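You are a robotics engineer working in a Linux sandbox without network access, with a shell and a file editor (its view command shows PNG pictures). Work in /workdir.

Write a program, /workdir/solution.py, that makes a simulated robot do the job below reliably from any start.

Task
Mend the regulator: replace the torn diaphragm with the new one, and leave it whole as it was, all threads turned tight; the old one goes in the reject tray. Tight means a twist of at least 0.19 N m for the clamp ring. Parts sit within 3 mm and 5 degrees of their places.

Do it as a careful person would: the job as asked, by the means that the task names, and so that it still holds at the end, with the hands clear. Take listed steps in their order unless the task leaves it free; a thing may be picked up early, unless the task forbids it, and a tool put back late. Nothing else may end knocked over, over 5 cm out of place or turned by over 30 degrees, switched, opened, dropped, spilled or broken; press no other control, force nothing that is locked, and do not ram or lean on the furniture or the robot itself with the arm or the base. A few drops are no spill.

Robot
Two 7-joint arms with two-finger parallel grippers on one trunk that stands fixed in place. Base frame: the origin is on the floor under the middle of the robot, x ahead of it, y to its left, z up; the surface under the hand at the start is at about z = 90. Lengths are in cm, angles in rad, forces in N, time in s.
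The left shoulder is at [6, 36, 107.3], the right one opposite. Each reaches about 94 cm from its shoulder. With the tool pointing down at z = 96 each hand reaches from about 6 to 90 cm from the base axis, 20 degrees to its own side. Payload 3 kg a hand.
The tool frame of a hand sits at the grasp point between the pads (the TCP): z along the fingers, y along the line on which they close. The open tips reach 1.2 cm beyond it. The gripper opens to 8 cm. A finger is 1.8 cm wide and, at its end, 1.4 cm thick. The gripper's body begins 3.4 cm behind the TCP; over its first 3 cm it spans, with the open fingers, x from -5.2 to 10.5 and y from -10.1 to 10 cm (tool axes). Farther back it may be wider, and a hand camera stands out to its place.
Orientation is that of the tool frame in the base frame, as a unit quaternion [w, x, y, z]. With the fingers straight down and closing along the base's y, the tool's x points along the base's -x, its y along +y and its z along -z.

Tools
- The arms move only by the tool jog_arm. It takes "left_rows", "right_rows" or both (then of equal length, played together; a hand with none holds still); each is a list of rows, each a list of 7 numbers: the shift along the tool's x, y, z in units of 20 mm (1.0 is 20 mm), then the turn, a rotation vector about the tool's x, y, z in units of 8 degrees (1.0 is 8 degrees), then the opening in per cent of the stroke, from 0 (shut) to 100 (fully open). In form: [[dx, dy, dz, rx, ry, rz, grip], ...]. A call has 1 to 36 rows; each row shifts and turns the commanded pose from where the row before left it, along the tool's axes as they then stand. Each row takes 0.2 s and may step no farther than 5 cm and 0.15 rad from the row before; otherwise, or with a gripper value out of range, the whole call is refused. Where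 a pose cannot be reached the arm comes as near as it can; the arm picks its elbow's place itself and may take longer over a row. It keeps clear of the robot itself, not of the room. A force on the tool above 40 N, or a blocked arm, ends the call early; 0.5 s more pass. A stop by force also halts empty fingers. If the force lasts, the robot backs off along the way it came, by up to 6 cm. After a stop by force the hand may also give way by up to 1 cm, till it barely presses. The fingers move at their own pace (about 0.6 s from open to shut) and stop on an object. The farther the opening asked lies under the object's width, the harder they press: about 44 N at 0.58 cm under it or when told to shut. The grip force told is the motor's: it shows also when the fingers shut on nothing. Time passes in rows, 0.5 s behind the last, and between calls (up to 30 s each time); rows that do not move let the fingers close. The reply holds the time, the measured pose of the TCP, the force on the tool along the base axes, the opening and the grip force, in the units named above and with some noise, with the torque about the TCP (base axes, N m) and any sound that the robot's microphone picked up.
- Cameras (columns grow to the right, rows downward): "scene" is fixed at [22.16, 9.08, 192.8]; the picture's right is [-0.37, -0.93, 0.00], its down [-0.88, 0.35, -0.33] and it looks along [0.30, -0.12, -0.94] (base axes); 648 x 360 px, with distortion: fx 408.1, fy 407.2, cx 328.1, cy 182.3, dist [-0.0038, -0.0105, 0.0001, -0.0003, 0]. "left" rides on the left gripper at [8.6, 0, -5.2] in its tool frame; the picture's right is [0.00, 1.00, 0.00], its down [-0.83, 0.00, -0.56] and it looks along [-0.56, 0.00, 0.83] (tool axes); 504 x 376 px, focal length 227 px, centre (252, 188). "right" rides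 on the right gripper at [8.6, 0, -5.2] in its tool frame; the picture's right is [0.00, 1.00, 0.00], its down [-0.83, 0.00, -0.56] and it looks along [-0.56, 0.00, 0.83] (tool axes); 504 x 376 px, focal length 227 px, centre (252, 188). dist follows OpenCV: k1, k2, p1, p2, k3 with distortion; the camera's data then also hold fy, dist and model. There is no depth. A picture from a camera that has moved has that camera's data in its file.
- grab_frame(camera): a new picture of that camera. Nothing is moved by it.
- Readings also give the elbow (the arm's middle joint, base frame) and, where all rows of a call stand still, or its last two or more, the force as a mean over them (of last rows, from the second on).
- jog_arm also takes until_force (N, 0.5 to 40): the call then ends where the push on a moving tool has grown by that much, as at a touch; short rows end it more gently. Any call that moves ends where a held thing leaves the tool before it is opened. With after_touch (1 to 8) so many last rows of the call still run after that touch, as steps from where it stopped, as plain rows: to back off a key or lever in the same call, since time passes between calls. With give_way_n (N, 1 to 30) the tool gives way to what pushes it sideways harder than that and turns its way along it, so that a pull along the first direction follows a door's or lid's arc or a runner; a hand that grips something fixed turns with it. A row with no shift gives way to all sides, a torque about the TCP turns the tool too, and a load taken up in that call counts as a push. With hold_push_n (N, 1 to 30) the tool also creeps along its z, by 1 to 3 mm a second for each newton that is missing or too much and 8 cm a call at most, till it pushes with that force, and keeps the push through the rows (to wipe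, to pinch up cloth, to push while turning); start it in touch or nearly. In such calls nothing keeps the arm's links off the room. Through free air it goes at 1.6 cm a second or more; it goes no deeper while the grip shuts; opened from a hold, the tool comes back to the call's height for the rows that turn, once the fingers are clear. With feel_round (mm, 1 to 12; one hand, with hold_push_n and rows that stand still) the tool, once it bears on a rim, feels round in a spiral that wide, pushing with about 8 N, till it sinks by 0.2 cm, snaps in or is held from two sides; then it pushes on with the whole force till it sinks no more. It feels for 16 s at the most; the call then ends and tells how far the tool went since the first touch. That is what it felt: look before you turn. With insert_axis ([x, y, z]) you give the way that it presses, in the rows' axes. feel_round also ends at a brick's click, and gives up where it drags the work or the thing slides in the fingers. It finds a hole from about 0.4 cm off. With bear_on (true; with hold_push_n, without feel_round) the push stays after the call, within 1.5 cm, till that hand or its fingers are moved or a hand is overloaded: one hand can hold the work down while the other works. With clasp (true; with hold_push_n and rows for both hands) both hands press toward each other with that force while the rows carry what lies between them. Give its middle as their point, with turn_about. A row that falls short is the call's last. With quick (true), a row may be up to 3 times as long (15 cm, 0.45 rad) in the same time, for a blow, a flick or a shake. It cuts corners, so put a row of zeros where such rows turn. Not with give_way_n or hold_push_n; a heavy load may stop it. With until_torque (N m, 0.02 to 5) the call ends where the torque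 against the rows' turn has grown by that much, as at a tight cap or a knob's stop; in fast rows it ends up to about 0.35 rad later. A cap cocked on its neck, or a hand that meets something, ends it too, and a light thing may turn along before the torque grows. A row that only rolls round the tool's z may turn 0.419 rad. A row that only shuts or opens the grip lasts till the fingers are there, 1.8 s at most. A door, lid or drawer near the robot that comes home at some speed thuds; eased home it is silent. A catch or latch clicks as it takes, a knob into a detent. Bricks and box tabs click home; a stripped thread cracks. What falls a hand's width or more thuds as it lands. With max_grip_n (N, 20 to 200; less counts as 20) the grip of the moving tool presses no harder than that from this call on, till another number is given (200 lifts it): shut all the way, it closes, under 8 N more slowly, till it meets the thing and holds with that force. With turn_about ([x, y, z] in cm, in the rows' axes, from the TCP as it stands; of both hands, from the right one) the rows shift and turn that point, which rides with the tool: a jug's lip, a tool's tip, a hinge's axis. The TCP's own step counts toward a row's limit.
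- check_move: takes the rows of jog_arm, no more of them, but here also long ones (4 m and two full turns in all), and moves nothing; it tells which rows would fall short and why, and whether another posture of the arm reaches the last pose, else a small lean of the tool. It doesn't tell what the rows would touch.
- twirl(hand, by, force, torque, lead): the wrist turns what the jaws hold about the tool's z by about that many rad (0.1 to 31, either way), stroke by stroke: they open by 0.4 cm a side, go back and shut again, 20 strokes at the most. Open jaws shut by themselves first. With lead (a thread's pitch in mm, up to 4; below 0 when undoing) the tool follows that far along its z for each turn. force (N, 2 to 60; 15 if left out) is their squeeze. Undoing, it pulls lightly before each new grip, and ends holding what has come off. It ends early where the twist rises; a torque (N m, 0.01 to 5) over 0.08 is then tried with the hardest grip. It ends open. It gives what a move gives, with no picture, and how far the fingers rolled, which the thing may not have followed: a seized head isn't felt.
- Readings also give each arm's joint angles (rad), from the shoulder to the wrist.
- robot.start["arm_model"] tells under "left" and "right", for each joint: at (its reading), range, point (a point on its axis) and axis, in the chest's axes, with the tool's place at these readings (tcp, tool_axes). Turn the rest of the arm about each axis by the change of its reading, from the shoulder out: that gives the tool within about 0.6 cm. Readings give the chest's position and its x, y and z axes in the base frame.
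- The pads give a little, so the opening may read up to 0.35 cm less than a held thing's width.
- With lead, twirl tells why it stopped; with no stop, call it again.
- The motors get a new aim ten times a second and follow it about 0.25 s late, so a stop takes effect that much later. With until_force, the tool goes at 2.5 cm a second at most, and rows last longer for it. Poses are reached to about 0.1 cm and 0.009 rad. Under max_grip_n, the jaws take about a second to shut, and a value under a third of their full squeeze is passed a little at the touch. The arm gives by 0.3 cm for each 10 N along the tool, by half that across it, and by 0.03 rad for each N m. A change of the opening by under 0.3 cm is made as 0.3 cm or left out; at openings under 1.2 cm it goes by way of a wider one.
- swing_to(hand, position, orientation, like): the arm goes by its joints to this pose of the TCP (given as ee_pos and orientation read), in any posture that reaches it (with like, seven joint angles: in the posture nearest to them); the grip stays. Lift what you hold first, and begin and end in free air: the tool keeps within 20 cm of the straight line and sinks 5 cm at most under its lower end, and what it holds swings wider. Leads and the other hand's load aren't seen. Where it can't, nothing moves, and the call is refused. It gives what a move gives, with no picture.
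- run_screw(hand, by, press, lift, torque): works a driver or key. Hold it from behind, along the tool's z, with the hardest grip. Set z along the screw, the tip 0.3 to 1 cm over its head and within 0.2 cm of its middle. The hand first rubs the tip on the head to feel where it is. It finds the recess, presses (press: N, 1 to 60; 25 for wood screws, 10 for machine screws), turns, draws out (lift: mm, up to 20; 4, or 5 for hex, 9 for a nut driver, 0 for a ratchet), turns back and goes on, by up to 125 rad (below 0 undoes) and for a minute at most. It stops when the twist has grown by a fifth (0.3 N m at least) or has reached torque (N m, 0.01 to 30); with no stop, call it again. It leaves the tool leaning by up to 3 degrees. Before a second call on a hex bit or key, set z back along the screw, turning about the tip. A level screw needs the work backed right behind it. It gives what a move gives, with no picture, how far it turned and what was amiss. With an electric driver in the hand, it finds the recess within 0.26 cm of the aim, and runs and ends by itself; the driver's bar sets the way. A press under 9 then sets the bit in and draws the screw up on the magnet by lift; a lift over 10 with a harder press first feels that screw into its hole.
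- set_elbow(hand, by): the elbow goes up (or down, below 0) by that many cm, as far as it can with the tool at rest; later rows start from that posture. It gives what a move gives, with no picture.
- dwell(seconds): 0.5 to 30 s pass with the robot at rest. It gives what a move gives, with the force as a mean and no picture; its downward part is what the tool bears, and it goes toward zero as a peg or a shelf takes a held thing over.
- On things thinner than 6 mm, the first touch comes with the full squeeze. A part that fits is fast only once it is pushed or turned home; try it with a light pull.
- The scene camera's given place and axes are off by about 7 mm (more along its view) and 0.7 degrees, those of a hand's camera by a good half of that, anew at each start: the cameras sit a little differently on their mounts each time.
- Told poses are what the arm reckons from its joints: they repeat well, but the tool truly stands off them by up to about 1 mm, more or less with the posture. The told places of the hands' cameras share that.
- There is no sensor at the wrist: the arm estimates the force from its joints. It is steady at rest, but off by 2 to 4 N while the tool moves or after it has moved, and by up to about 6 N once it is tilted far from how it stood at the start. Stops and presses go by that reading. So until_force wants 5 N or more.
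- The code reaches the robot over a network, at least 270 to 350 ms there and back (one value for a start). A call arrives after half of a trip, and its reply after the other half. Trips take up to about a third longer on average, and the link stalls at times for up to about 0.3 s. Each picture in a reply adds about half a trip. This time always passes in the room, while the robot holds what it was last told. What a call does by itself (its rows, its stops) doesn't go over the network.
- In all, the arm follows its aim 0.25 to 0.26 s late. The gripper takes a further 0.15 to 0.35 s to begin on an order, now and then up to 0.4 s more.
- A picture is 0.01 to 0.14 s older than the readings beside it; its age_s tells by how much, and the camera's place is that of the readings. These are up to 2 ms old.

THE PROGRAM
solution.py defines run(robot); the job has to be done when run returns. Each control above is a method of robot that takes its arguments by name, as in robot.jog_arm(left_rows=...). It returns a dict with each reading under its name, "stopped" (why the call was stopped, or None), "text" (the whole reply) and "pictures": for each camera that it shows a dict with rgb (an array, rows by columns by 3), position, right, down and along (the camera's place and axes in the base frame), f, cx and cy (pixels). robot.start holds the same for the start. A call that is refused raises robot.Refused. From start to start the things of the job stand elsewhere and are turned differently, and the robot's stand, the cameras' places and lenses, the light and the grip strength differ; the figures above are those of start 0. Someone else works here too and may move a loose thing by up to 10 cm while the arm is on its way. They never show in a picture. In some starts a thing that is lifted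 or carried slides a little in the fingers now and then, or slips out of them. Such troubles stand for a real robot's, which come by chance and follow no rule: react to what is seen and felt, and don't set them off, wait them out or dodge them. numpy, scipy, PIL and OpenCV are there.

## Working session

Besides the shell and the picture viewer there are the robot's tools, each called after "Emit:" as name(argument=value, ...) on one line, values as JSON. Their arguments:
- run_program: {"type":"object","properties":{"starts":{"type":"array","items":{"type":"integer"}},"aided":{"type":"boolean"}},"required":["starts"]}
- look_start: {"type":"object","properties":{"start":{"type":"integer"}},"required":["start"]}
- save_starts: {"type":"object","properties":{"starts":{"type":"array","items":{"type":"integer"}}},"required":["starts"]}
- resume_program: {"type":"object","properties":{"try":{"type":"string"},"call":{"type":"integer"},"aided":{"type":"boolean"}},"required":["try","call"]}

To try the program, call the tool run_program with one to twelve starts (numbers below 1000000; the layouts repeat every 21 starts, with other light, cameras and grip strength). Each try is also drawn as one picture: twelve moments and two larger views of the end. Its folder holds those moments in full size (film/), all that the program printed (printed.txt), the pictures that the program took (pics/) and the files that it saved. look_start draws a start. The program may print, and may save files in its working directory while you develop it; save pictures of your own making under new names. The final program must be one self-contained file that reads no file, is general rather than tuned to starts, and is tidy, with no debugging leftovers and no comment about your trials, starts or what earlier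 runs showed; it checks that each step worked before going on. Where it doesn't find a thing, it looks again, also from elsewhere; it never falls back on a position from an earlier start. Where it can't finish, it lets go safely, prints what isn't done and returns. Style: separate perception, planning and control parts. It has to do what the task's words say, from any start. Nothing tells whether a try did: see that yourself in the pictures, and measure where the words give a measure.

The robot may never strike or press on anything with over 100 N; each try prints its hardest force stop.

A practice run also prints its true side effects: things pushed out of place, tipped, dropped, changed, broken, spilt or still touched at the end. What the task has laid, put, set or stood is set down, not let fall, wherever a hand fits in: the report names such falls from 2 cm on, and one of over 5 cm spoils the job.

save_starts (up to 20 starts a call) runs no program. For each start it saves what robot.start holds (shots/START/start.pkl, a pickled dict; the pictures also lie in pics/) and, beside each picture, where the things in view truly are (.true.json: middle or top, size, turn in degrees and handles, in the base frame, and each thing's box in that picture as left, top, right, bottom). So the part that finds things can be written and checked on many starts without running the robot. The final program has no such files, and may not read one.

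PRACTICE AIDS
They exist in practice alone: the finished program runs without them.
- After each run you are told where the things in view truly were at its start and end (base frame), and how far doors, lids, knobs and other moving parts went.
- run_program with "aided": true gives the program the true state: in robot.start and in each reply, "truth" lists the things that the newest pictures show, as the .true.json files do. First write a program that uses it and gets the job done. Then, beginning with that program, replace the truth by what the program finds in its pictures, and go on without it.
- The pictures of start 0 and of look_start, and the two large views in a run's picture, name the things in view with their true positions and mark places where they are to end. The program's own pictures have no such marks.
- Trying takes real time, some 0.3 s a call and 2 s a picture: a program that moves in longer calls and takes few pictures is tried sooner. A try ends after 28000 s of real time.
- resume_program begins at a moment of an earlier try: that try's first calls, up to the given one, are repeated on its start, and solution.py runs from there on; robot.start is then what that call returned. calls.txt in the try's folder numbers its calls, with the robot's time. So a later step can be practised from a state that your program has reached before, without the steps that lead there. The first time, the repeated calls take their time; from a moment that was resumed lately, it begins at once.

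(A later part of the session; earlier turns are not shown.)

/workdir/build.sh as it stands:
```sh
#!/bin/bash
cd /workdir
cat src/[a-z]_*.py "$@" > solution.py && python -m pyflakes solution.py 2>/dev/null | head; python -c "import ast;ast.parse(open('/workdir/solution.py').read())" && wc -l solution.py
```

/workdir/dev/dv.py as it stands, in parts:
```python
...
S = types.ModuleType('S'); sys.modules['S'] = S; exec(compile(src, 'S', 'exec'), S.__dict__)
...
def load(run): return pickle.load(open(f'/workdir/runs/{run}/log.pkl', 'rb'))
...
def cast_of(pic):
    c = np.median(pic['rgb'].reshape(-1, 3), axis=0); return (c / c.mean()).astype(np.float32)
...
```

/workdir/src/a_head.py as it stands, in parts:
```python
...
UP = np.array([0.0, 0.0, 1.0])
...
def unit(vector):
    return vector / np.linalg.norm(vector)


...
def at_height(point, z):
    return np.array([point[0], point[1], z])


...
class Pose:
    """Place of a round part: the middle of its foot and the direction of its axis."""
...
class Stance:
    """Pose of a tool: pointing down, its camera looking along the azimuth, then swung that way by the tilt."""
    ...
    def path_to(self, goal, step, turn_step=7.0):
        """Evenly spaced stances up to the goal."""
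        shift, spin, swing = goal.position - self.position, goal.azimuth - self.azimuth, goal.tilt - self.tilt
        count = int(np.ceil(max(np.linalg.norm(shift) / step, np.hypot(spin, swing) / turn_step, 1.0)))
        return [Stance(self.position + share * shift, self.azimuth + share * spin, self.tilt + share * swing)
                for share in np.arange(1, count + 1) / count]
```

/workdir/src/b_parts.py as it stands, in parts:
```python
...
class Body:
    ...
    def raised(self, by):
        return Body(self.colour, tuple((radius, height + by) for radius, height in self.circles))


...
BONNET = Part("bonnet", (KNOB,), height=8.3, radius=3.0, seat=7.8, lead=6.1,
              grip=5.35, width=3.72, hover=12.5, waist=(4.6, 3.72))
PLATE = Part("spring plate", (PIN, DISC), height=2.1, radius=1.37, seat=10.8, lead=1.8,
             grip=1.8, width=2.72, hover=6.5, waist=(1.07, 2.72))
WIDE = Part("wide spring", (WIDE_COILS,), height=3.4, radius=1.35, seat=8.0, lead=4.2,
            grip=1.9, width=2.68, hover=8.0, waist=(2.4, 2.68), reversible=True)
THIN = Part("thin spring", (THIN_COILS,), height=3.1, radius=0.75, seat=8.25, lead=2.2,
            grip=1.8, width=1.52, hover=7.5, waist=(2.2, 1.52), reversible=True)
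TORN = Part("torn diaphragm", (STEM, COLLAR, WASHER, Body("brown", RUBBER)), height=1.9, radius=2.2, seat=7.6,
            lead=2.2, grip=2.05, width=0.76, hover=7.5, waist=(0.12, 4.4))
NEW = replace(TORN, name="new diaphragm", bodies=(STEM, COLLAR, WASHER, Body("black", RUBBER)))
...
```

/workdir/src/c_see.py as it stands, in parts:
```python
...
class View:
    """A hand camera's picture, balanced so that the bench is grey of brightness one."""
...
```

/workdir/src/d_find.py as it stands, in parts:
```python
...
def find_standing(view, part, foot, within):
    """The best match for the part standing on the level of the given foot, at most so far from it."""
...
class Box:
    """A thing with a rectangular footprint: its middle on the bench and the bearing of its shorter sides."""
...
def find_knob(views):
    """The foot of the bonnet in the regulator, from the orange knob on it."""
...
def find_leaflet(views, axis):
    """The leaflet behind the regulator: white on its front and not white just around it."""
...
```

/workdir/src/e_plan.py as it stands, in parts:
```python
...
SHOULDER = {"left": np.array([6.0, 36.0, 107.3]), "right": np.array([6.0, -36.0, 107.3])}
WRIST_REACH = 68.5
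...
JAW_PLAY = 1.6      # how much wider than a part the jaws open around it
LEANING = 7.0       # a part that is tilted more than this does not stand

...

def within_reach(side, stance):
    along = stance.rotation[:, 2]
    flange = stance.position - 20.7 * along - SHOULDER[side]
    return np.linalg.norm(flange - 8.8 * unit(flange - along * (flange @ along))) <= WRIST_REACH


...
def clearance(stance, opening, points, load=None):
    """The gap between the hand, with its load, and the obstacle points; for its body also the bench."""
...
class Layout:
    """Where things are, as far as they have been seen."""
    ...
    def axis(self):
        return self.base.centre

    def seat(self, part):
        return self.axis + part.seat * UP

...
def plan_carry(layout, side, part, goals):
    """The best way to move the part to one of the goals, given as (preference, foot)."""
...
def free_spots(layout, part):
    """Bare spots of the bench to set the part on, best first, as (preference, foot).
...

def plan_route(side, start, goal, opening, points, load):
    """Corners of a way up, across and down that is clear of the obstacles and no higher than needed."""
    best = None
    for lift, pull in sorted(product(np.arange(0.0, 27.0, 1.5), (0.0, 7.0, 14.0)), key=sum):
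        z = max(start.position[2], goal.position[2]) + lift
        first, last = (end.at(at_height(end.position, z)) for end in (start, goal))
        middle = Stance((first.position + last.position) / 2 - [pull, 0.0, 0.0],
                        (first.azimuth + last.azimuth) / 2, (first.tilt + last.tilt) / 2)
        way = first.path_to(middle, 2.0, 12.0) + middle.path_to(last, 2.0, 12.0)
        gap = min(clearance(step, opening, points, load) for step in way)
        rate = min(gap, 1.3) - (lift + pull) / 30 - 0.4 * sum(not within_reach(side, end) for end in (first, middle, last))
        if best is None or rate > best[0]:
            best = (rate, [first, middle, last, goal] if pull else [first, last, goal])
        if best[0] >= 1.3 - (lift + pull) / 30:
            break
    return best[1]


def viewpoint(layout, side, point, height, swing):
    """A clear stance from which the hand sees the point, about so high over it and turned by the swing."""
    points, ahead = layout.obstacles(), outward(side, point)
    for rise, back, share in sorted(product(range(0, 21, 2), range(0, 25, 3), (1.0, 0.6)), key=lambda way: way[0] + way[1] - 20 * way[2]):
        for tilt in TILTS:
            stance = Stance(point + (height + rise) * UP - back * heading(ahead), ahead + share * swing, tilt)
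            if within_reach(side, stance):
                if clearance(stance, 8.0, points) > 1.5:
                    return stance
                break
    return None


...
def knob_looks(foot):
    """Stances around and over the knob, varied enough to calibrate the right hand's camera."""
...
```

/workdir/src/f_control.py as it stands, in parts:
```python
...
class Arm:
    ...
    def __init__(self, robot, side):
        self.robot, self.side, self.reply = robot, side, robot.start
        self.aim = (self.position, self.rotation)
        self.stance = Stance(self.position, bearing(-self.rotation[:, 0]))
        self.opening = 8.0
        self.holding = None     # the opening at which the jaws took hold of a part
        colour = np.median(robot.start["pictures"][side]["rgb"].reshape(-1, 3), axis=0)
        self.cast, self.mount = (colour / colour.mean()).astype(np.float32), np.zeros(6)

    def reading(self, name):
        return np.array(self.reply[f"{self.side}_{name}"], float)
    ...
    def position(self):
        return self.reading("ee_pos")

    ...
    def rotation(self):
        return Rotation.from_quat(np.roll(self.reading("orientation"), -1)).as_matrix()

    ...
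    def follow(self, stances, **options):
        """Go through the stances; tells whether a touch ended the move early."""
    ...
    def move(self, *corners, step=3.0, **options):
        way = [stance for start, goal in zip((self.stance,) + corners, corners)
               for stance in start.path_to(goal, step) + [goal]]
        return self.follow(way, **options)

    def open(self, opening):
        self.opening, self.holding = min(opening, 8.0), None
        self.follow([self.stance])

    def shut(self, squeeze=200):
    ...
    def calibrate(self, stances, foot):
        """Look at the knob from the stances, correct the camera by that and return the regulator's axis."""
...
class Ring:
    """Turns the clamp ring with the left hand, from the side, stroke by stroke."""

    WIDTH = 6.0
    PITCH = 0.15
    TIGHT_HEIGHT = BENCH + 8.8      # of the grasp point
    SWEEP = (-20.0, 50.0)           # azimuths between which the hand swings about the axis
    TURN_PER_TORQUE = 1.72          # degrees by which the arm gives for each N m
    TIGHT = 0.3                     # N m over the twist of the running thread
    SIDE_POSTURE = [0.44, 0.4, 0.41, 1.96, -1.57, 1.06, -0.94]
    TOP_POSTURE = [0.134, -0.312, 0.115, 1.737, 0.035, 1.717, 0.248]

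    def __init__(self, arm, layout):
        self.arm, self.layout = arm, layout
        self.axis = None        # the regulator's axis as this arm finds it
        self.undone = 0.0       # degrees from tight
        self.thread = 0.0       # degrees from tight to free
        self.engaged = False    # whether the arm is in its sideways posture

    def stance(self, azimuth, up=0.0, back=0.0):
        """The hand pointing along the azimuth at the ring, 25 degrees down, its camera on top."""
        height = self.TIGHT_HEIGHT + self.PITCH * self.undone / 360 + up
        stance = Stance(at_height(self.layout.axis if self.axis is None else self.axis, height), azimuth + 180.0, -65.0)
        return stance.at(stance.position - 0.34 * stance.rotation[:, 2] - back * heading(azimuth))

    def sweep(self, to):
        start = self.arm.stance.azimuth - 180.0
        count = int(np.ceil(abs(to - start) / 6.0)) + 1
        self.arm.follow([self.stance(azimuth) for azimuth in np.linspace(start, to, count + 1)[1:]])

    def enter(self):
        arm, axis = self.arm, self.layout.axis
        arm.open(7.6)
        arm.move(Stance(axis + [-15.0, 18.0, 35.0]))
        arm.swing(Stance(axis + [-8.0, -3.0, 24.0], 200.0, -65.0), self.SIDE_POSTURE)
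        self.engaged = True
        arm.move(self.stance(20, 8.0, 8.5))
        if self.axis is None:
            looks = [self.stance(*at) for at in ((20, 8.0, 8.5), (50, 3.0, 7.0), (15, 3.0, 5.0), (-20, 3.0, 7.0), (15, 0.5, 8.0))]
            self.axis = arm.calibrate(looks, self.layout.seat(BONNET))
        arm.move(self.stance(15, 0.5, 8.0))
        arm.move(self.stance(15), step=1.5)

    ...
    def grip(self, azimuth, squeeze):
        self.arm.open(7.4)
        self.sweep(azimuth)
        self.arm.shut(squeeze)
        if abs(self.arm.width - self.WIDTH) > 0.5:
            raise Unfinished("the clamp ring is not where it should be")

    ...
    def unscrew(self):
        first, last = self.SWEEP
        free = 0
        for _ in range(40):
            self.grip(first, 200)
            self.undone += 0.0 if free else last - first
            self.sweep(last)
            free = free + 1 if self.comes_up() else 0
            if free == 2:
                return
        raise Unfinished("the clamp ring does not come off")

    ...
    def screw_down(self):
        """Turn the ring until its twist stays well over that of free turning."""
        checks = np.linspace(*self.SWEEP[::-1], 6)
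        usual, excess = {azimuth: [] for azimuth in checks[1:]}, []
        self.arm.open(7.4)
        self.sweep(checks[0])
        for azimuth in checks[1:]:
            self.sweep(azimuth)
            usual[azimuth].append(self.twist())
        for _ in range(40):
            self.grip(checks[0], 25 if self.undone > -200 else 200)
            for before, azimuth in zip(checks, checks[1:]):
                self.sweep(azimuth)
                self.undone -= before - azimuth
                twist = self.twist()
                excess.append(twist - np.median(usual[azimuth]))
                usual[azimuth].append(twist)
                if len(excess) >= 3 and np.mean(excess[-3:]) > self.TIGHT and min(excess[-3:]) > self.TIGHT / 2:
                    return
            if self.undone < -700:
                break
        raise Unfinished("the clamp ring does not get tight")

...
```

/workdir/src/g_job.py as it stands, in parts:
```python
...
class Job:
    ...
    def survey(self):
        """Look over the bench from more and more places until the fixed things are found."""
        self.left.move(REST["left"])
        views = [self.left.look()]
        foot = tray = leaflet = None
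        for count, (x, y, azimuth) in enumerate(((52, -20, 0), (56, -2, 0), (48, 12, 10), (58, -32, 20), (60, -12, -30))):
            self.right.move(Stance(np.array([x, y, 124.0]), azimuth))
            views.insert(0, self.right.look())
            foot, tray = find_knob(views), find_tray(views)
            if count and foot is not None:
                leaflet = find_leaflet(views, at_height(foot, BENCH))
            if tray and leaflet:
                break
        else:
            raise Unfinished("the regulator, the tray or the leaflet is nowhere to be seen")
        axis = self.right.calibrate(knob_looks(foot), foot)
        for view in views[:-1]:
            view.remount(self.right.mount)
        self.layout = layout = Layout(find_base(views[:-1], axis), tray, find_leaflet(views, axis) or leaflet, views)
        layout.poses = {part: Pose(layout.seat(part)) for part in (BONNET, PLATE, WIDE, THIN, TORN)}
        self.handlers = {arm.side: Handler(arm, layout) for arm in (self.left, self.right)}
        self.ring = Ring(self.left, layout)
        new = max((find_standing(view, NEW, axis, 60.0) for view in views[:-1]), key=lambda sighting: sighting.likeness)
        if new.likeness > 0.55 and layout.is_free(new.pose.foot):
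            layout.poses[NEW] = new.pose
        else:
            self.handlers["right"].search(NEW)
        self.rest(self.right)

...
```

```bash
cd /workdir && cat > dev/t10.py <<'EOF'
from dv import *
import time
S.is_bare=lambda *a: True
def layout_of(i):
    s=pickle.load(open(f'/workdir/shots/{i}/start.pkl','rb'))
    views=[View(s['pictures'][c],8,cast_of(s['pictures'][c]),np.zeros(6)) for c in ('right','left')]
    k=find_knob(views); ax=at_height(np.round(k),90)
    lay=Layout(Box(ax,0),Box(ax+[-7,25,0],0),find_leaflet(views,ax),views)
    lay.poses={p:Pose(lay.seat(p)) for p in (BONNET,PLATE,WIDE,THIN,TORN)}
    n=find_standing(views[0],NEW,ax,60); lay.poses[NEW]=n.pose
    return lay,n.likeness,k
if __name__=='__main__':
  for i in range(21):
    lay,lk,k=layout_of(i); t0=time.time(); out=[]
    def go(side,part,goals):
        p=plan_carry(lay,side,part,goals); lay.poses[part]=Pose(p.foot)
        if part is WIDE: lay.poses[PLATE]=Pose(p.foot+2.8*UP)
        out.append('%s(%d,%d)t%d r%.1f'%(part.name[:1],*(p.foot-lay.axis)[:2],p.tilt,p.rate-goals[0][0]) if p.foot[2]<90.1 else '%s t%d r%.1f'%(part.name[:1].upper(),p.tilt,p.rate))
    new=(lay.poses[NEW].foot-lay.axis)[:2].round()
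    for part in (BONNET,WIDE,THIN,TORN): go('right',part,free_spots(lay,part))
    for part in (NEW,THIN,WIDE,BONNET): go('right',part,[(0,lay.seat(part))])
    go('left',TORN,[(0,lay.tray.centre+0.4*UP)])
    print(i,lay.axis[:2],'new',new,'%.2f'%lk,' '.join(out),'%.1fs'%(time.time()-t0),len(knob_looks(k)))
EOF
cd dev; python t10.py
```

```text
0 [59. -2.] new [ -9. -15.] 0.58 b(-1,-36)t0 r3.8 w(1,-20)t0 r3.8 t(-7,-24)t10 r3.1 t(-9,12)t0 r3.2 N t0 r3.5 T t10 r3.1 W t0 r3.9 B t0 r3.8 T t0 r3.8 1.0s 7
1 [60. -3.] new [-10. -16.] 0.68 b(-3,-36)t0 r3.8 w(-1,-20)t0 r3.7 t(-9,-44)t0 r2.7 t(-9,12)t0 r2.9 N t0 r3.8 T t0 r3.5 W t0 r3.9 B t0 r3.8 T t0 r3.8 1.1s 7
2 [60.  2.] new [  5. -14.] 0.78 b(-1,-36)t0 r3.8 w(-9,-14)t0 r4.0 t(-9,-26)t0 r3.2 t(1,-24)t0 r3.2 N t20 r1.3 T t0 r3.5 W t0 r4.0 B t0 r3.8 T t10 r3.4 0.8s 7
3 [70. -3.] new [ -3. -13.] 0.77 b(-1,-36)t0 r3.8 w(-7,-22)t0 r3.8 t(-9,-42)t0 r2.8 t(-9,12)t0 r3.4 N t0 r2.5 T t0 r3.6 W t0 r3.8 B t0 r3.8 T t0 r3.8 0.8s 7
4 [70. -3.] new [-14. -20.] 0.79 b(-3,-36)t0 r3.8 w(-5,-16)t0 r3.9 t(-7,-26)t0 r2.8 t(-9,12)t0 r3.4 N t0 r3.9 T t0 r3.0 W t0 r3.9 B t0 r3.8 T t0 r3.8 0.8s 7
5 [70. -8.] new [ -5. -19.] 0.60 b(-3,-36)t0 r3.8 w(-9,-12)t0 r3.4 t(-9,-28)t0 r2.9 t(-9,12)t0 r3.2 N t5 r3.1 T t0 r3.4 W t0 r3.9 B t0 r3.8 T t0 r3.8 0.9s 7
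6 [60. -3.] new [ -7. -28.] 0.57 b(1,-36)t0 r3.8 w(-9,-14)t0 r3.9 t(3,-20)t0 r3.8 t(-9,12)t0 r2.9 N t0 r3.7 T t0 r3.9 W t0 r4.0 B t0 r3.8 T t0 r3.8 0.9s 7
7 [65.  2.] new [ -3. -12.] 0.62 b(-1,-36)t0 r3.8 w(-9,-20)t0 r3.9 t(1,-20)t0 r3.2 t(-9,12)t0 r3.4 N t0 r2.5 T t0 r3.2 W t0 r4.0 B t0 r3.8 T t0 r3.8 0.7s 7
8 [70. -3.] new [ -5. -18.] 0.79 b(-3,-36)t0 r3.8 w(3,-22)t0 r3.5 t(-9,-26)t0 r3.3 t(-9,-12)t0 r3.5 N t0 r3.7 T t0 r3.7 W t0 r3.6 B t0 r3.8 T t0 r3.5 0.6s 7
9 [70. -3.] new [  4. -16.] 0.74 b(-1,-36)t0 r3.8 w(-9,-14)t0 r4.0 t(-7,-26)t0 r3.4 t(-9,12)t0 r3.4 N t0 r2.8 T t0 r3.6 W t0 r4.0 B t0 r3.8 T t0 r3.8 0.6s 7
10 [60. -4.] new [ -3. -15.] 0.57 b(-1,-36)t0 r3.8 w(-7,-24)t0 r3.6 t(-9,-42)t0 r2.7 t(-9,12)t0 r3.2 N t0 r2.8 T t0 r3.5 W t0 r3.7 B t0 r3.8 T t0 r3.8 0.9s 7
11 [ 60. -13.] new [-10. -18.] 0.70 b(3,-36)t0 r3.8 w(1,-20)t0 r3.8 t(-9,-28)t0 r3.8 t(-9,12)t0 r3.2 N t0 r3.9 T t0 r3.9 W t0 r3.9 B t0 r3.8 T t0 r3.9 0.6s 7
12 [60. -3.] new [ -1. -17.] 0.72 b(-1,-36)t0 r3.8 w(-9,-24)t0 r3.7 t(-9,-14)t0 r3.1 t(-9,12)t0 r3.2 N t0 r3.0 T t0 r3.2 W t0 r3.7 B t0 r3.8 T t0 r3.8 0.6s 7
13 [70. -3.] new [-11. -15.] 0.67 b(-1,-36)t0 r3.8 w(-1,-20)t0 r3.8 t(-9,-24)t0 r3.0 t(-9,12)t0 r3.4 N t0 r3.9 T t0 r3.0 W t0 r3.9 B t0 r3.8 T t0 r3.8 0.6s 7
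14 [60. -3.] new [ -3. -20.] 0.74 b(-1,-36)t0 r3.8 w(-9,-14)t0 r3.8 t(-9,-28)t0 r3.1 t(-9,12)t0 r2.9 N t0 r3.3 T t0 r3.6 W t0 r4.0 B t0 r3.8 T t0 r3.8 0.8s 7
15 [65. -3.] new [ -6. -14.] 0.59 b(-1,-36)t0 r3.8 w(3,-18)t0 r3.7 t(-7,-28)t0 r3.2 t(-9,12)t0 r3.2 N t5 r3.0 T t0 r3.4 W t0 r3.7 B t0 r3.8 T t0 r3.8 0.6s 7
16 [70.  8.] new [ -5. -28.] 0.61 b(-1,-40)t15 r3.1 w(-9,-14)t10 r3.4 t(1,-20)t10 r3.0 t(-9,-22)t10 r2.8 N t10 r3.1 T t10 r3.1 W t10 r3.5 B t15 r3.1 T t0 r3.9 0.9s 7
17 [76. -7.] new [ -9. -14.] 0.60 b(-1,-36)t10 r3.4 w(-1,-20)t5 r3.5 t(-9,-24)t5 r3.4 t(-9,12)t5 r3.1 N t5 r2.8 T t5 r3.4 W t5 r3.7 B t10 r3.4 T t0 r3.8 0.7s 7
18 [70. -3.] new [ -4. -15.] 0.68 b(-1,-36)t0 r3.8 w(3,-22)t0 r3.9 t(-9,-24)t0 r3.7 t(-9,12)t0 r3.4 N t0 r2.9 T t0 r3.7 W t0 r3.9 B t0 r3.8 T t0 r3.8 0.6s 7
19 [70. -3.] new [  0. -21.] 0.61 b(-3,-36)t0 r3.8 w(-9,-14)t0 r4.0 t(-9,-22)t0 r3.1 t(-9,12)t0 r3.4 N t0 r3.5 T t0 r3.1 W t0 r4.0 B t0 r3.8 T t0 r3.8 0.6s 7
20 [70. -4.] new [ -7. -21.] 0.77 b(-1,-36)t0 r3.8 w(3,-20)t0 r3.8 t(-9,-12)t0 r3.8 t(-9,12)t0 r3.4 N t0 r3.9 T t0 r3.9 W t0 r3.9 B t0 r3.8 T t0 r3.8 0.7s 7
```

```bash
cd /workdir && sed -i 's/if new.likeness > 0.55 and/if new.likeness > 0.5 and/' src/g_job.py && ./build.sh dev/harness.py
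```

```text
1520 solution.py
```

Emit:
run_program(starts=[16,17,5,2], aided=true)

```text
start 16: the program ran to its end; ended at 324 s after 151 calls; force stops 0; side effects: none; picture: runs/023_start16/film.png
truly, at the start (base frame, cm): new diaphragm middle [66.4, -20.6, 90.9], turned -110.0 degrees; regulator bonnet middle [70.0, 7.0, 102.0], turned -90.0 degrees; clamp ring middle [70.0, 7.0, 98.4], turned -90.0 degrees; reject tray top [63.0, 32.0, 90.4], turned -90.0 degrees; reject tray middle [63.0, 32.0, 91.5], turned -90.0 degrees; cylinder piston middle [81.0, 44.0, 91.5], turned -90.0 degrees
truly, at the end (base frame, cm): new diaphragm middle [66.4, -20.6, 90.9], turned -110.0 degrees; regulator bonnet middle [70.0, 7.0, 102.0], turned -90.0 degrees; clamp ring middle [70.0, 7.0, 98.9], turned -52.0 degrees; reject tray top [63.0, 32.0, 90.4], turned -90.0 degrees; reject tray middle [63.0, 32.0, 91.5], turned -90.0 degrees
Trying again: the right arm was held up: out of reach.
Stopped: the right arm was held up: out of reach. Not done: taking the regulator apart; fitting the new diaphragm and the other parts; tightening the clamp ring; putting the torn diaphragm in the reject tray.

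start 17: the program ran to its end; ended at 67 s after 34 calls; force stops 0; side effects: none; picture: runs/023_start17/film.png
truly, at the start (base frame, cm): new diaphragm middle [66.8, -21.3, 90.9], turned 13.0 degrees; regulator bonnet middle [75.0, -8.0, 102.0], turned -90.0 degrees; clamp ring middle [75.0, -8.0, 98.4], turned -90.0 degrees; reject tray top [68.0, 17.0, 90.4], turned -90.0 degrees; reject tray middle [68.0, 17.0, 91.5], turned -90.0 degrees
truly, at the end (base frame, cm): new diaphragm middle [66.8, -21.3, 90.9], turned 13.0 degrees; regulator bonnet middle [75.0, -8.0, 102.0], turned -90.0 degrees; clamp ring middle [75.0, -8.0, 98.4], turned -90.0 degrees; reject tray top [68.0, 17.0, 90.4], turned -90.0 degrees
truly, parts that move: nitrogen bottle valve wheel turns from 0 (shut) to 180 (open) degrees: 0 at the start, 0 to 0 on the way, 0 at the end
Stopped: the left arm was held up: out of reach. Not done: undoing the clamp ring; taking the regulator apart; fitting the new diaphragm and the other parts; tightening the clamp ring; putting the torn diaphragm in the reject tray.

start 5: the program ran to its end; ended at 37 s after 23 calls; force stops 0; side effects: none; picture: runs/023_start5/film.png
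truly, at the start (base frame, cm): new diaphragm middle [66.0, -26.4, 90.9], turned -61.0 degrees; regulator bonnet middle [70.0, -8.0, 102.0], turned -90.0 degrees; clamp ring middle [70.0, -8.0, 98.4], turned -90.0 degrees; reject tray top [63.0, 17.0, 90.4], turned -90.0 degrees; reject tray middle [63.0, 17.0, 91.5], turned -90.0 degrees
truly, at the end (base frame, cm): new diaphragm middle [66.0, -26.4, 90.9], turned -61.0 degrees; regulator bonnet middle [70.0, -8.0, 102.0], turned -90.0 degrees; clamp ring middle [70.0, -8.0, 98.4], turned -90.0 degrees; reject tray top [63.0, 17.0, 90.4], turned -90.0 degrees; leaflet middle [88.4, -35.8, 103.3], turned -95.0 degrees; reject tray middle [63.0, 17.0, 91.5], turned -90.0 degrees
Stopped: the right arm was held up: out of reach. Not done: finding the regulator; undoing the clamp ring; taking the regulator apart; fitting the new diaphragm and the other parts; tightening the clamp ring; putting the torn diaphragm in the reject tray.
The right hand could not get clear: the right arm was held up: out of reach.

start 2: the program crashed; ended at 341 s after 155 calls; force stops 0; side effects: reg bonnet is still touched; picture: runs/023_start2/film.png
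truly, at the start (base frame, cm): new diaphragm middle [64.4, -12.2, 90.9], turned 167.0 degrees; regulator bonnet middle [60.0, 2.0, 102.0], turned -90.0 degrees; clamp ring middle [60.0, 2.0, 98.4], turned -90.0 degrees; reject tray top [53.0, 27.0, 90.4], turned -90.0 degrees; reject tray middle [53.0, 27.0, 91.5], turned -90.0 degrees; leaflet middle [80.7, -23.3, 103.3], turned -91.0 degrees; cylinder piston middle [71.0, 39.0, 91.5], turned -90.0 degrees
truly, at the end (base frame, cm): new diaphragm middle [64.4, -12.2, 90.9], turned 167.0 degrees; wide spring middle [60.0, 2.0, 99.7], turned -90.0 degrees; spring plate middle [60.0, 2.0, 101.8], turned -90.0 degrees; regulator bonnet middle [59.1, -34.1, 95.7], turned -90.0 degrees; clamp ring middle [59.1, -34.1, 92.1], turned 22.0 degrees; torn diaphragm middle [60.0, 2.0, 98.5], turned -90.0 degrees; reject tray top [53.0, 27.0, 90.4], turned -90.0 degrees; leaflet middle [80.7, -23.3, 103.3], turned -91.0 degrees; reject tray middle [53.0, 27.0, 91.5], turned -90.0 degrees; cylinder piston middle [71.0, 39.0, 91.5], turned -90.0 degrees; brass test block middle [70.0, 50.0, 91.8], turned -110.0 degrees
Traceback (most recent call last):
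  File "solution.py", line 1519, in run
    try: (globals().get('experiment') or _run)(_Proxy(robot))
         ~~~~~~~~~~~~~~~~~~~~~~~~~~~~~~~~~~~~~^^^^^^^^^^^^^^^
  File "solution.py", line 1450, in run
    step()
    ~~~~^^
  File "solution.py", line 1393, in dismantle
    self.handlers["right"].bring(part, lambda: free_spots(layout, part),
    ~~~~~~~~~~~~~~~~~~~~~~~~~~~~^^^^^^^^^^^^^^^^^^^^^^^^^^^^^^^^^^^^^^^^
  File "solution.py", line 1482, in g
    try: r = f(*a, **k)
             ~^^^^^^^^^
  File "solution.py", line 1197, in bring
    self.put(plan.foot, plan.put_azimuth, plan.tilt)
    ~~~~~~~~^^^^^^^^^^^^^^^^^^^^^^^^^^^^^^^^^^^^^^^^
  File "solution.py", line 1482, in g
    try: r = f(*a, **k)
             ~^^^^^^^^^
  File "solution.py", line 1129, in put
    for offset in [0.0] + seat * offsets:
                          ~~~~~^~~~~~~~~
TypeError: can't multiply sequence by non-int of type 'numpy.bool'
```

```bash
cd /workdir/runs && for s in 16 17 5; do echo == $s; tail -n 16 023_start$s/trace.txt | cut -c1-220; tail -n 3 023_start$s/calls.txt | cut -c1-200; done; echo; cut -c1-200 023_start2/trace.txt | grep -v look; wc -l ../src/*
```

```text
== 16
  58.4   look 13 left
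  61.3   look 14 left
  61.3   calibrate -> [[69.94  6.96 97.8 ] [ 0.18  0.08 -0.33 -0.2  -0.52 -0.48] 0.98]
  65.5   unscrew 
 292.9   leave 
 303.8 route -> [S([ 55.01  32.   125.  ] az0 t0) S([ 42.  40. 125.] az0 t0) S([ 42.  40. 125.] az0 t0)]
 306.8 bring  bonnet  
 306.8   plan_carry -> Carry(r6.2 t10 30->30 [ 61.01 -31.    90.  ])
 308.2   observe  bonnet 30 10
 308.2     route -> [S([ 42. -45. 125.] az0 t0) S([ 70.01   7.   125.  ] az30 t10) S([ 70.01   7.   110.3 ] az30 t10)]
 313.5     !! observe Setback the right arm was held up: out of reach
 313.5   recover 
 316.1     !! recover Setback the right arm was held up: out of reach
 316.1   !! bring Setback the right arm was held up: out of reach
 316.1 route -> [S([ 42.  40. 125.] az0 t0) S([ 42.  40. 125.] az0 t0) S([ 42.  40. 125.] az0 t0)]
 318.2 route -> [S([ 68.24   3.92 125.01] az28 t10) S([ 42.   -45.   125.01] az0 t0) S([ 42. -45. 125.] az0 t0)]
149 316.1 s jog_arm
150 318.2 s jog_arm
151 324.2 s jog_arm
== 17
  15.4 look 4 right
  18.6 look 5 right
  21.5 look 6 right
  24.5 look 7 right
  27.7 look 8 right
  31.3 look 9 right
  31.3 calibrate -> [[74.95 -8.   97.8 ] [-0.28 -0.35  0.18  0.14 -0.75 -0.27] 0.93]
  31.3 find_base -> Box(centre=array([74.95, -8.  , 90.  ]), azimuth=0.0)
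  31.3 find_leaflet -> Box(centre=array([ 93.95, -27.5 ,  90.  ]), azimuth=np.int64(0))
  31.3 route -> [S([ 79.26 -10.78 125.  ] az42 t20) S([ 42. -45. 125.] az0 t0) S([ 42. -45. 125.] az0 t0)]
  38.1 undo 
  49.8   look 10 left
  52.4   !! undo Setback the left arm was held up: out of reach
  52.4 leave 
  61.3 route -> [S([ 59.95  17.   125.  ] az0 t0) S([ 42.  40. 125.] az0 t0) S([ 42.  40. 125.] az0 t0)]
  65.2 route -> [S([ 42. -45. 125.] az0 t0) S([ 42. -45. 125.] az0 t0) S([ 42. -45. 125.] az0 t0)]
32 61.3 s swing_to
33 65.2 s jog_arm
34 67.2 s jog_arm
== 5
   7.7 find_knob -> [69.42 -8.17 97.8 ]
   7.7 find_tray -> Box(centre=array([62.31, 16.55, 90.  ]), azimuth=179.7320327758789)
   7.7 find_leaflet -> Box(centre=array([ 88.02, -35.67,  90.  ]), azimuth=np.int64(-8))
  11.0 look 3 right
  15.1 look 4 right
  18.3 look 5 right
  21.2 look 6 right
  24.1 look 7 right
  27.2 look 8 right
  30.8 look 9 right
  30.8 calibrate -> [[69.96 -8.   97.8 ] [ 0.19  0.04  0.3  -0.53 -0.18 -0.52] 0.98]
  30.8 find_base -> Box(centre=array([69.96, -8.  , 90.  ]), azimuth=-2.0)
  30.8 find_leaflet -> Box(centre=array([ 88.96, -35.5 ,  90.  ]), azimuth=np.int64(-6))
  30.8 route -> [S([ 72.88 -11.78 125.  ] az44 t0) S([ 42. -45. 125.] az0 t0) S([ 42. -45. 125.] az0 t0)]
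  33.4 route -> [S([ 42.  40. 125.] az0 t0) S([ 42.  40. 125.] az0 t0) S([ 42.  40. 125.] az0 t0)]
  35.4 route -> [S([ 72.73 -11.76 125.  ] az44 t0) S([ 42. -45. 125.] az0 t0) S([ 42. -45. 125.] az0 t0)]
21 33.4 s jog_arm
22 35.4 s jog_arm
23 36.5 s jog_arm

   4.7 find_knob -> [60.15  2.17 97.8 ]
   4.7 find_tray -> Box(centre=array([52.57, 27.58, 90.  ]), azimuth=0.07233571261167526)
   7.6 find_knob -> [60.23  2.   97.8 ]
   7.6 find_tray -> Box(centre=array([52.57, 27.58, 90.  ]), azimuth=0.07233571261167526)
   7.6 find_leaflet -> Box(centre=array([ 81.43, -23.  ,  90.  ]), azimuth=np.int64(-2))
  31.1 calibrate -> [[59.99  1.92 97.8 ] [-0.12 -0.17  0.24  0.24  0.1   0.37] 0.98]
  31.1 find_base -> Box(centre=array([59.99,  1.92, 90.  ]), azimuth=0.0)
  31.1 find_leaflet -> Box(centre=array([ 81.29, -23.08,  90.  ]), azimuth=np.int64(-2))
  31.1 route -> [S([ 64.32  -0.86 125.  ] az55 t0) S([ 42. -45. 125.] az0 t0) S([ 42. -45. 125.] az0 t0)]
  37.7 undo 
  59.7   calibrate -> [[59.89  1.96 97.8 ] [ 0.02 -0.29 -0.45 -0.4  -0.44  0.09] 0.98]
  63.8   unscrew 
 299.3   leave 
 310.2 route -> [S([ 44.99  26.92 125.  ] az0 t0) S([ 42.  40. 125.] az0 t0) S([ 42.  40. 125.] az0 t0)]
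 313.1 bring  bonnet  
 313.1   plan_carry -> Carry(r6.8 t0 10->10 [ 58.99 -34.08  90.  ])
 314.4   observe  bonnet 10 0
 314.4     route -> [S([ 42. -45. 125.] az0 t0) S([ 59.99   1.92 125.  ] az10 t0) S([ 59.99   1.92 110.3 ] az10 t0)]
 320.5     note  bonnet Sight(bonnet P([59.94  1.9  97.8 ] t0 b0) L0.94 true [60.0, 2.0] z97.8 t0)
 320.5   observe -> True
 320.5   take  bonnet P([59.94  1.9  97.8 ] t0 b0) S([ 59.94   1.9  103.15] az10 t0) 3.72
 328.5     shut 3.75
 332.1   put  [ 58.99 -34.08  90.  ] 10 0
 332.1     route -> [S([ 59.94   1.9  110.75] az10 t0) S([ 59.07 -34.07 110.75] az10 t0) S([ 59.07 -34.07  97.8 ] az10 t0)]
 338.8     find_in_hand -> Sight(bonnet P([0.07 0.01 5.29] t180 b-162) L0.96 true [59.0, -34.1] z92.5 t1)
 340.7     !! put TypeError can't multiply sequence by non-int of type 'numpy.bool'
 340.7   !! bring TypeError can't multiply sequence by non-int of type 'numpy.bool'
   97 ../src/a_head.py
   64 ../src/b_parts.py
  210 ../src/c_see.py
  226 ../src/d_find.py
  300 ../src/e_plan.py
  435 ../src/f_control.py
  123 ../src/g_job.py
 1455 total
```

```bash
cd /workdir && cat dev/kin.py | head -70; cat > /tmp/v2.py <<'EOF'
import sys; sys.path.insert(0,'/workdir/dev')
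from dv import *
def reach(st):
    along = st.rotation[:, 2]; flange = st.position - 20.7 * along - SHOULDER['left']
    return np.linalg.norm(flange - 8.8 * unit(flange - along * (flange @ along)))
for c in [(60,-3),(60,2),(60,-13),(65,2),(65,-3),(70,-3),(70,-8),(70,7),(75,-8)]:
    r=Ring(None,None); r.axis=np.array([*c,90.])
    print(c,[round(reach(r.stance(a)),1) for a in range(-40,51,10)],'back',[round(reach(r.stance(a,3,7)),1) for a in (20,35,50)])
EOF
python /tmp/v2.py | sed 's/np.float64//g'
```

```text
import numpy as np, pickle
from scipy.spatial.transform import Rotation as Rot
from scipy.optimize import least_squares
from lib0 import *
S=pickle.load(open('/workdir/shots/0/start.pkl','rb'))
class Chain:
    def __init__(s,side):
        m=S['arm_model'][side]
        s.at=np.array(m['at']); s.rng=np.array(m['range']); s.pt=np.array(m['point'])+[0,0,107.3]; s.ax=np.array(m['axis']); s.ax/=np.linalg.norm(s.ax,axis=1)[:,None]
        s.tcp=np.array(m['tcp'])+[0,0,107.3]; s.R0=np.array(m['tool_axes']).T
    def fk(s,q):
        R=np.eye(3); t=np.zeros(3); pts=[]; axs=[]
        for i in range(7):
            pts.append(R@s.pt[i]+t); axs.append(R@s.ax[i])
            Ri=cv2.Rodrigues(s.ax[i]*(q[i]-s.at[i]))[0]
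            t=t+R@(s.pt[i]-Ri@s.pt[i]); R=R@Ri
        return R@s.tcp+t, R@s.R0, np.array(pts), np.array(axs)
    def ik(s,p,R,q,it=60):
        q=q.copy()
        for _ in range(it):
            P,RR,pts,axs=s.fk(q)
            e=np.r_[(p-P)/30,cv2.Rodrigues(R@RR.T)[0].ravel()]
            if np.linalg.norm(e)<1e-4: return q,True
            J=np.vstack([np.cross(axs,P-pts).T/30,axs.T])
            dq=J.T@np.linalg.solve(J@J.T+1e-3*np.eye(6),e)
            dq*=min(1,0.4/np.abs(dq).max())
            q=np.clip(q+dq,s.rng[:,0],s.rng[:,1])
        return q,False
def side_R(az,pitch):
    z=np.array([np.cos(az)*np.cos(pitch),np.sin(az)*np.cos(pitch),-np.sin(pitch)])
    x=np.array([np.cos(az)*np.sin(pitch),np.sin(az)*np.sin(pitch),np.cos(pitch)])
    return np.c_[x,np.cross(z,x),z]
if __name__=='__main__':
  np.set_printoptions(precision=2,suppress=True,linewidth=150)
  for side,sg in (('left',-1),('right',1)):
    c=Chain(side)
    for reg in ([60,-3],[60,-13],[60,2],[70,7],[75,-8]):
        p=np.r_[reg,98.8]
        # from vertical rolled posture, tilt to mid azimuth, then sweep
        for q7 in (-2.9,):
            az0=sg*np.radians(35)
            q,ok=c.ik(p+[-10,-sg*10,20],side_R(az0,np.pi/2),np.array([.4,0,.1,1.8,0,1.3,q7]))
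            for ph in np.linspace(np.pi/2,np.radians(25),10): q,ok=c.ik(p+[-10,-sg*10,20],side_R(az0,ph),q)
            for k in np.linspace(1,0,8): q,ok=c.ik(p+k*np.array([-10,-sg*10,20]),side_R(az0,np.radians(25)),q)
            print(side,reg,ok,q)
            for d in (-1,1):
                qq=q.copy()
                for a in range(0,90,5):
                    q2,ok=c.ik(p,side_R(az0+d*np.radians(a),np.radians(25)),qq)
                    if not ok: break
                    qq=q2
                    if a in (40,): print('     az',round(np.degrees(az0)+d*a),qq,'elb',c.fk(qq)[2][3],'wr',c.fk(qq)[2][5])
                print('   limit',round(np.degrees(az0)+d*a),qq)
(60, -3) [(44.5), (44.4), (44.3), (44.7), (45.6), (47.3), (49.7), (52.6), (55.9), (59.3)] back [(47.7), (54.4), (61.5)]
(60, 2) [(41.6), (41.7), (41.6), (41.7), (42.4), (43.9), (46.1), (48.8), (52.0), (55.4)] back [(43.6), (50.1), (57.2)]
(60, -13) [(50.7), (50.6), (50.8), (51.5), (52.9), (55.0), (57.6), (60.7), (64.1), (67.6)] back [(56.3), (63.2), (70.3)]
(65, 2) [(45.8), (45.9), (45.8), (45.9), (46.4), (47.7), (49.7), (52.3), (55.3), (58.7)] back [(46.7), (53.0), (60.0)]
(65, -3) [(48.5), (48.5), (48.4), (48.6), (49.4), (50.9), (53.1), (55.9), (59.0), (62.4)] back [(50.6), (57.1), (64.1)]
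(70, -3) [(52.6), (52.7), (52.6), (52.7), (53.4), (54.7), (56.8), (59.4), (62.4), (65.8)] back [(53.8), (60.1), (67.0)]
(70, -8) [(55.4), (55.4), (55.3), (55.6), (56.4), (58.0), (60.2), (62.9), (66.1), (69.5)] back [(57.6), (64.0), (71.1)]
(70, 7) [(48.0), (48.0), (48.1), (48.0), (48.2), (49.1), (50.7), (52.9), (55.7), (58.9)] back [(46.8), (52.6), (59.4)]
(75, -8) [(59.5), (59.5), (59.5), (59.6), (60.4), (61.8), (63.8), (66.4), (69.5), (72.8)] back [(60.9), (67.1), (74.0)]
```

```bash
cd /workdir && python - <<'EOF'
p='/workdir/src/e_plan.py'; s=open(p).read()
a=s.index('def plan_route'); b=s.index('def viewpoint')
s=s[:a]+'''def plan_route(side, start, goal, opening, points, load):
    """Corners of a way up, across and down that is clear of the obstacles and no higher than needed."""
    low, best = min(start.position[2], goal.position[2]), (-np.inf, None)
    for lift, pull in sorted(product(np.arange(0.0, 33.0, 1.5), (0.0, 7.0, 14.0)), key=sum):
        cost = (lift + pull) / 40
        if best[0] >= ROUTE_GAP - cost:
            break
        first, last = (end.raised(max(low + lift - end.position[2], 0.0)) for end in (start, goal))
        middle = Stance((first.position + last.position) / 2 - [pull, 0.0, 0.0],
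                        (first.azimuth + last.azimuth) / 2, (first.tilt + last.tilt) / 2)
        way = first.path_to(middle, 1.5, 10.0) + middle.path_to(last, 1.5, 10.0)
        if all(within_reach(side, stance, 2.5) for stance in way + [first]) or best[1] is None:
            rate = min(ROUTE_GAP, *(clearance(stance, opening, points, load) for stance in way)) - cost
            if rate > best[0]:
                best = (rate, [first, middle, last, goal] if pull else [first, last, goal])
    return best[1]


'''+s[b:]
s=s.replace('''def within_reach(side, stance):''','''def within_reach(side, stance, stretch=0.0):''').replace("<= WRIST_REACH\n","<= WRIST_REACH + stretch\n")
s=s.replace("LEANING = 7.0 ","ROUTE_GAP = 1.5     # what a moving hand keeps from the obstacles\nLEANING = 7.0 ")
open(p,'w').write(s)
p='/workdir/src/f_control.py'; s=open(p).read()
s=s.replace("for offset in [0.0] + seat * offsets:","for offset in [0.0] + (offsets if seat else []):")
s=s.replace('''    SWEEP = (-20.0, 50.0)           # azimuths between which the hand swings about the axis
''','')
s=s.replace('''        self.thread = 0.0       # degrees from tight to free
        self.engaged = False    # whether the arm is in its sideways posture
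''','''        self.engaged = False    # whether the arm is in its sideways posture
        # The azimuths between which the hand swings about the axis.
        self.first = -20.0
        self.last = next((end for end in range(50, 20, -5) if within_reach("left", self.stance(end, 3.0, 7.0))), 20)
''')
s=s.replace('''            looks = [self.stance(*at) for at in ((20, 8.0, 8.5), (50, 3.0, 7.0), (15, 3.0, 5.0), (-20, 3.0, 7.0), (15, 0.5, 8.0))]
            self.axis = arm.calibrate(looks, self.layout.seat(BONNET))
''','''            looks = ((20, 8.0, 8.5), (self.last, 3.0, 7.0), (15, 3.0, 5.0), (self.first, 3.0, 7.0), (15, 0.5, 8.0))
            self.axis = arm.calibrate([self.stance(*look) for look in looks], self.layout.seat(BONNET))
''')
s=s.replace('''        first, last = self.SWEEP
        free = 0''','''        free = 0''').replace('''            self.grip(first, 200)
            self.undone += 0.0 if free else last - first
            self.sweep(last)''','''            self.grip(self.first, 200)
            self.undone += 0.0 if free else self.last - self.first
            self.sweep(self.last)''').replace("np.linspace(*self.SWEEP[::-1], 6)","np.linspace(self.last, self.first, 5)")
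s=s.replace('''        way = [stance for start, goal in zip((self.stance,) + corners, corners)
               for stance in start.path_to(goal, step) + [goal]]
        return self.follow(way, **options)
''','''        """Go straight from corner to corner, with a row at rest at each."""
        way = [stance for start, goal in zip((self.stance,) + corners, corners)
               for stance in start.path_to(goal, step) + [goal]]
        return self.follow(way, **options)
''')
s=s.replace('''        self.opening, self.holding = min(opening, 8.0), None
        self.follow([self.stance])
''','''        self.holding = None
        if self.opening != min(opening, 8.0):
            self.opening = min(opening, 8.0)
            self.follow([self.stance])
''')
open(p,'w').write(s)
EOF
./build.sh dev/harness.py
```

```text
1524 solution.py
```

Emit:
run_program(starts=[16,17,5,2], aided=true)

```text
start 16: the program ran to its end; ended at 877 s after 421 calls; force stops 0; side effects: none; picture: runs/024_start16/film.png
truly, at the start (base frame, cm): new diaphragm middle [66.4, -20.6, 90.9], turned -110.0 degrees; regulator bonnet middle [70.0, 7.0, 102.0], turned -90.0 degrees; clamp ring middle [70.0, 7.0, 98.4], turned -90.0 degrees; reject tray top [63.0, 32.0, 90.4], turned -90.0 degrees; reject tray middle [63.0, 32.0, 91.5], turned -90.0 degrees; cylinder piston middle [81.0, 44.0, 91.5], turned -90.0 degrees
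truly, at the end (base frame, cm): regulator bonnet middle [70.0, 7.0, 102.0], turned -90.0 degrees; clamp ring middle [70.0, 7.0, 98.4], turned -42.0 degrees; torn diaphragm middle [62.9, 31.9, 91.3], turned -50.0 degrees; reject tray top [63.0, 32.0, 90.4], turned -90.0 degrees; reject tray middle [63.0, 32.0, 91.5], turned -90.0 degrees
truly, parts that move: first cupboard right door turns from 0 (shut) to 100 (open) degrees: 0 at the start, 0 to 0 on the way, 0 at the end; height gauge slider slides from 0 (shut) to 129 (open) mm: 0 at the start, 0 to 0 on the way, 0 at the end; first cupboard left door turns from 0 (shut) to 100 (open) degrees: 0 at the start, 0 to 0 on the way, 0 at the end
The regulator is mended.

start 17: the program ran to its end; ended at 1055 s after 509 calls; force stops 0; side effects: none; picture: runs/024_start17/film.png
truly, at the start (base frame, cm): new diaphragm middle [66.8, -21.3, 90.9], turned 13.0 degrees; regulator bonnet middle [75.0, -8.0, 102.0], turned -90.0 degrees; clamp ring middle [75.0, -8.0, 98.4], turned -90.0 degrees; reject tray top [68.0, 17.0, 90.4], turned -90.0 degrees; reject tray middle [68.0, 17.0, 91.5], turned -90.0 degrees
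truly, at the end (base frame, cm): regulator bonnet middle [75.0, -8.1, 102.0], turned -88.0 degrees; clamp ring middle [75.0, -8.0, 98.4], turned -29.0 degrees; torn diaphragm middle [68.0, 16.9, 91.3], turned -120.0 degrees; reject tray top [68.0, 17.0, 90.4], turned -90.0 degrees
truly, parts that move: nitrogen bottle valve wheel turns from 0 (shut) to 180 (open) degrees: 0 at the start, 0 to 0 on the way, 0 at the end; first cupboard right door turns from 0 (shut) to 100 (open) degrees: 0 at the start, 0 to 0 on the way, 0 at the end; first cupboard left door turns from 0 (shut) to 100 (open) degrees: 0 at the start, 0 to 0 on the way, 0 at the end; height gauge slider slides from 0 (shut) to 129 (open) mm: 0 at the start, 0 to 0 on the way, 0 at the end
The regulator is mended.

start 5: the program ran to its end; ended at 924 s after 464 calls; force stops 0; side effects: none; picture: runs/024_start5/film.png
truly, at the start (base frame, cm): new diaphragm middle [66.0, -26.4, 90.9], turned -61.0 degrees; regulator bonnet middle [70.0, -8.0, 102.0], turned -90.0 degrees; clamp ring middle [70.0, -8.0, 98.4], turned -90.0 degrees; reject tray top [63.0, 17.0, 90.4], turned -90.0 degrees; reject tray middle [63.0, 17.0, 91.5], turned -90.0 degrees
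truly, at the end (base frame, cm): regulator bonnet middle [70.0, -8.0, 102.0], turned -90.0 degrees; clamp ring middle [70.0, -8.0, 98.4], turned -75.0 degrees; torn diaphragm middle [63.0, 17.0, 91.3], turned -139.0 degrees; reject tray top [63.0, 17.0, 90.4], turned -90.0 degrees
truly, parts that move: first cupboard right door turns from 0 (shut) to 100 (open) degrees: 0 at the start, 0 to 0 on the way, 0 at the end; first cupboard left door turns from 0 (shut) to 100 (open) degrees: 0 at the start, 0 to 0 on the way, 0 at the end; height gauge slider slides from 0 (shut) to 129 (open) mm: 0 at the start, 0 to 0 on the way, 0 at the end
The regulator is mended.

start 2: the program ran to its end; ended at 862 s after 421 calls; force stops 0; side effects: none; picture: runs/024_start2/film.png
truly, at the start (base frame, cm): new diaphragm middle [64.4, -12.2, 90.9], turned 167.0 degrees; regulator bonnet middle [60.0, 2.0, 102.0], turned -90.0 degrees; clamp ring middle [60.0, 2.0, 98.4], turned -90.0 degrees; reject tray top [53.0, 27.0, 90.4], turned -90.0 degrees; reject tray middle [53.0, 27.0, 91.5], turned -90.0 degrees; leaflet middle [80.7, -23.3, 103.3], turned -91.0 degrees; cylinder piston middle [71.0, 39.0, 91.5], turned -90.0 degrees
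truly, at the end (base frame, cm): regulator bonnet middle [60.0, 1.9, 102.0], turned -90.0 degrees; clamp ring middle [60.0, 2.0, 98.4], turned 20.0 degrees; torn diaphragm middle [52.9, 27.0, 91.3], turned -177.0 degrees; reject tray top [53.0, 27.0, 90.4], turned -90.0 degrees; reject tray middle [53.0, 27.0, 91.5], turned -90.0 degrees; cylinder piston middle [71.0, 39.0, 91.5], turned -90.0 degrees; brass test block middle [70.0, 50.0, 91.8], turned -110.0 degrees
truly, parts that move: first cupboard right door turns from 0 (shut) to 100 (open) degrees: 0 at the start, 0 to 0 on the way, 0 at the end; height gauge slider slides from 0 (shut) to 129 (open) mm: 0 at the start, 0 to 0 on the way, 0 at the end; first cupboard left door turns from 0 (shut) to 100 (open) degrees: 0 at the start, 0 to 0 on the way, 0 at the end
The regulator is mended.
```

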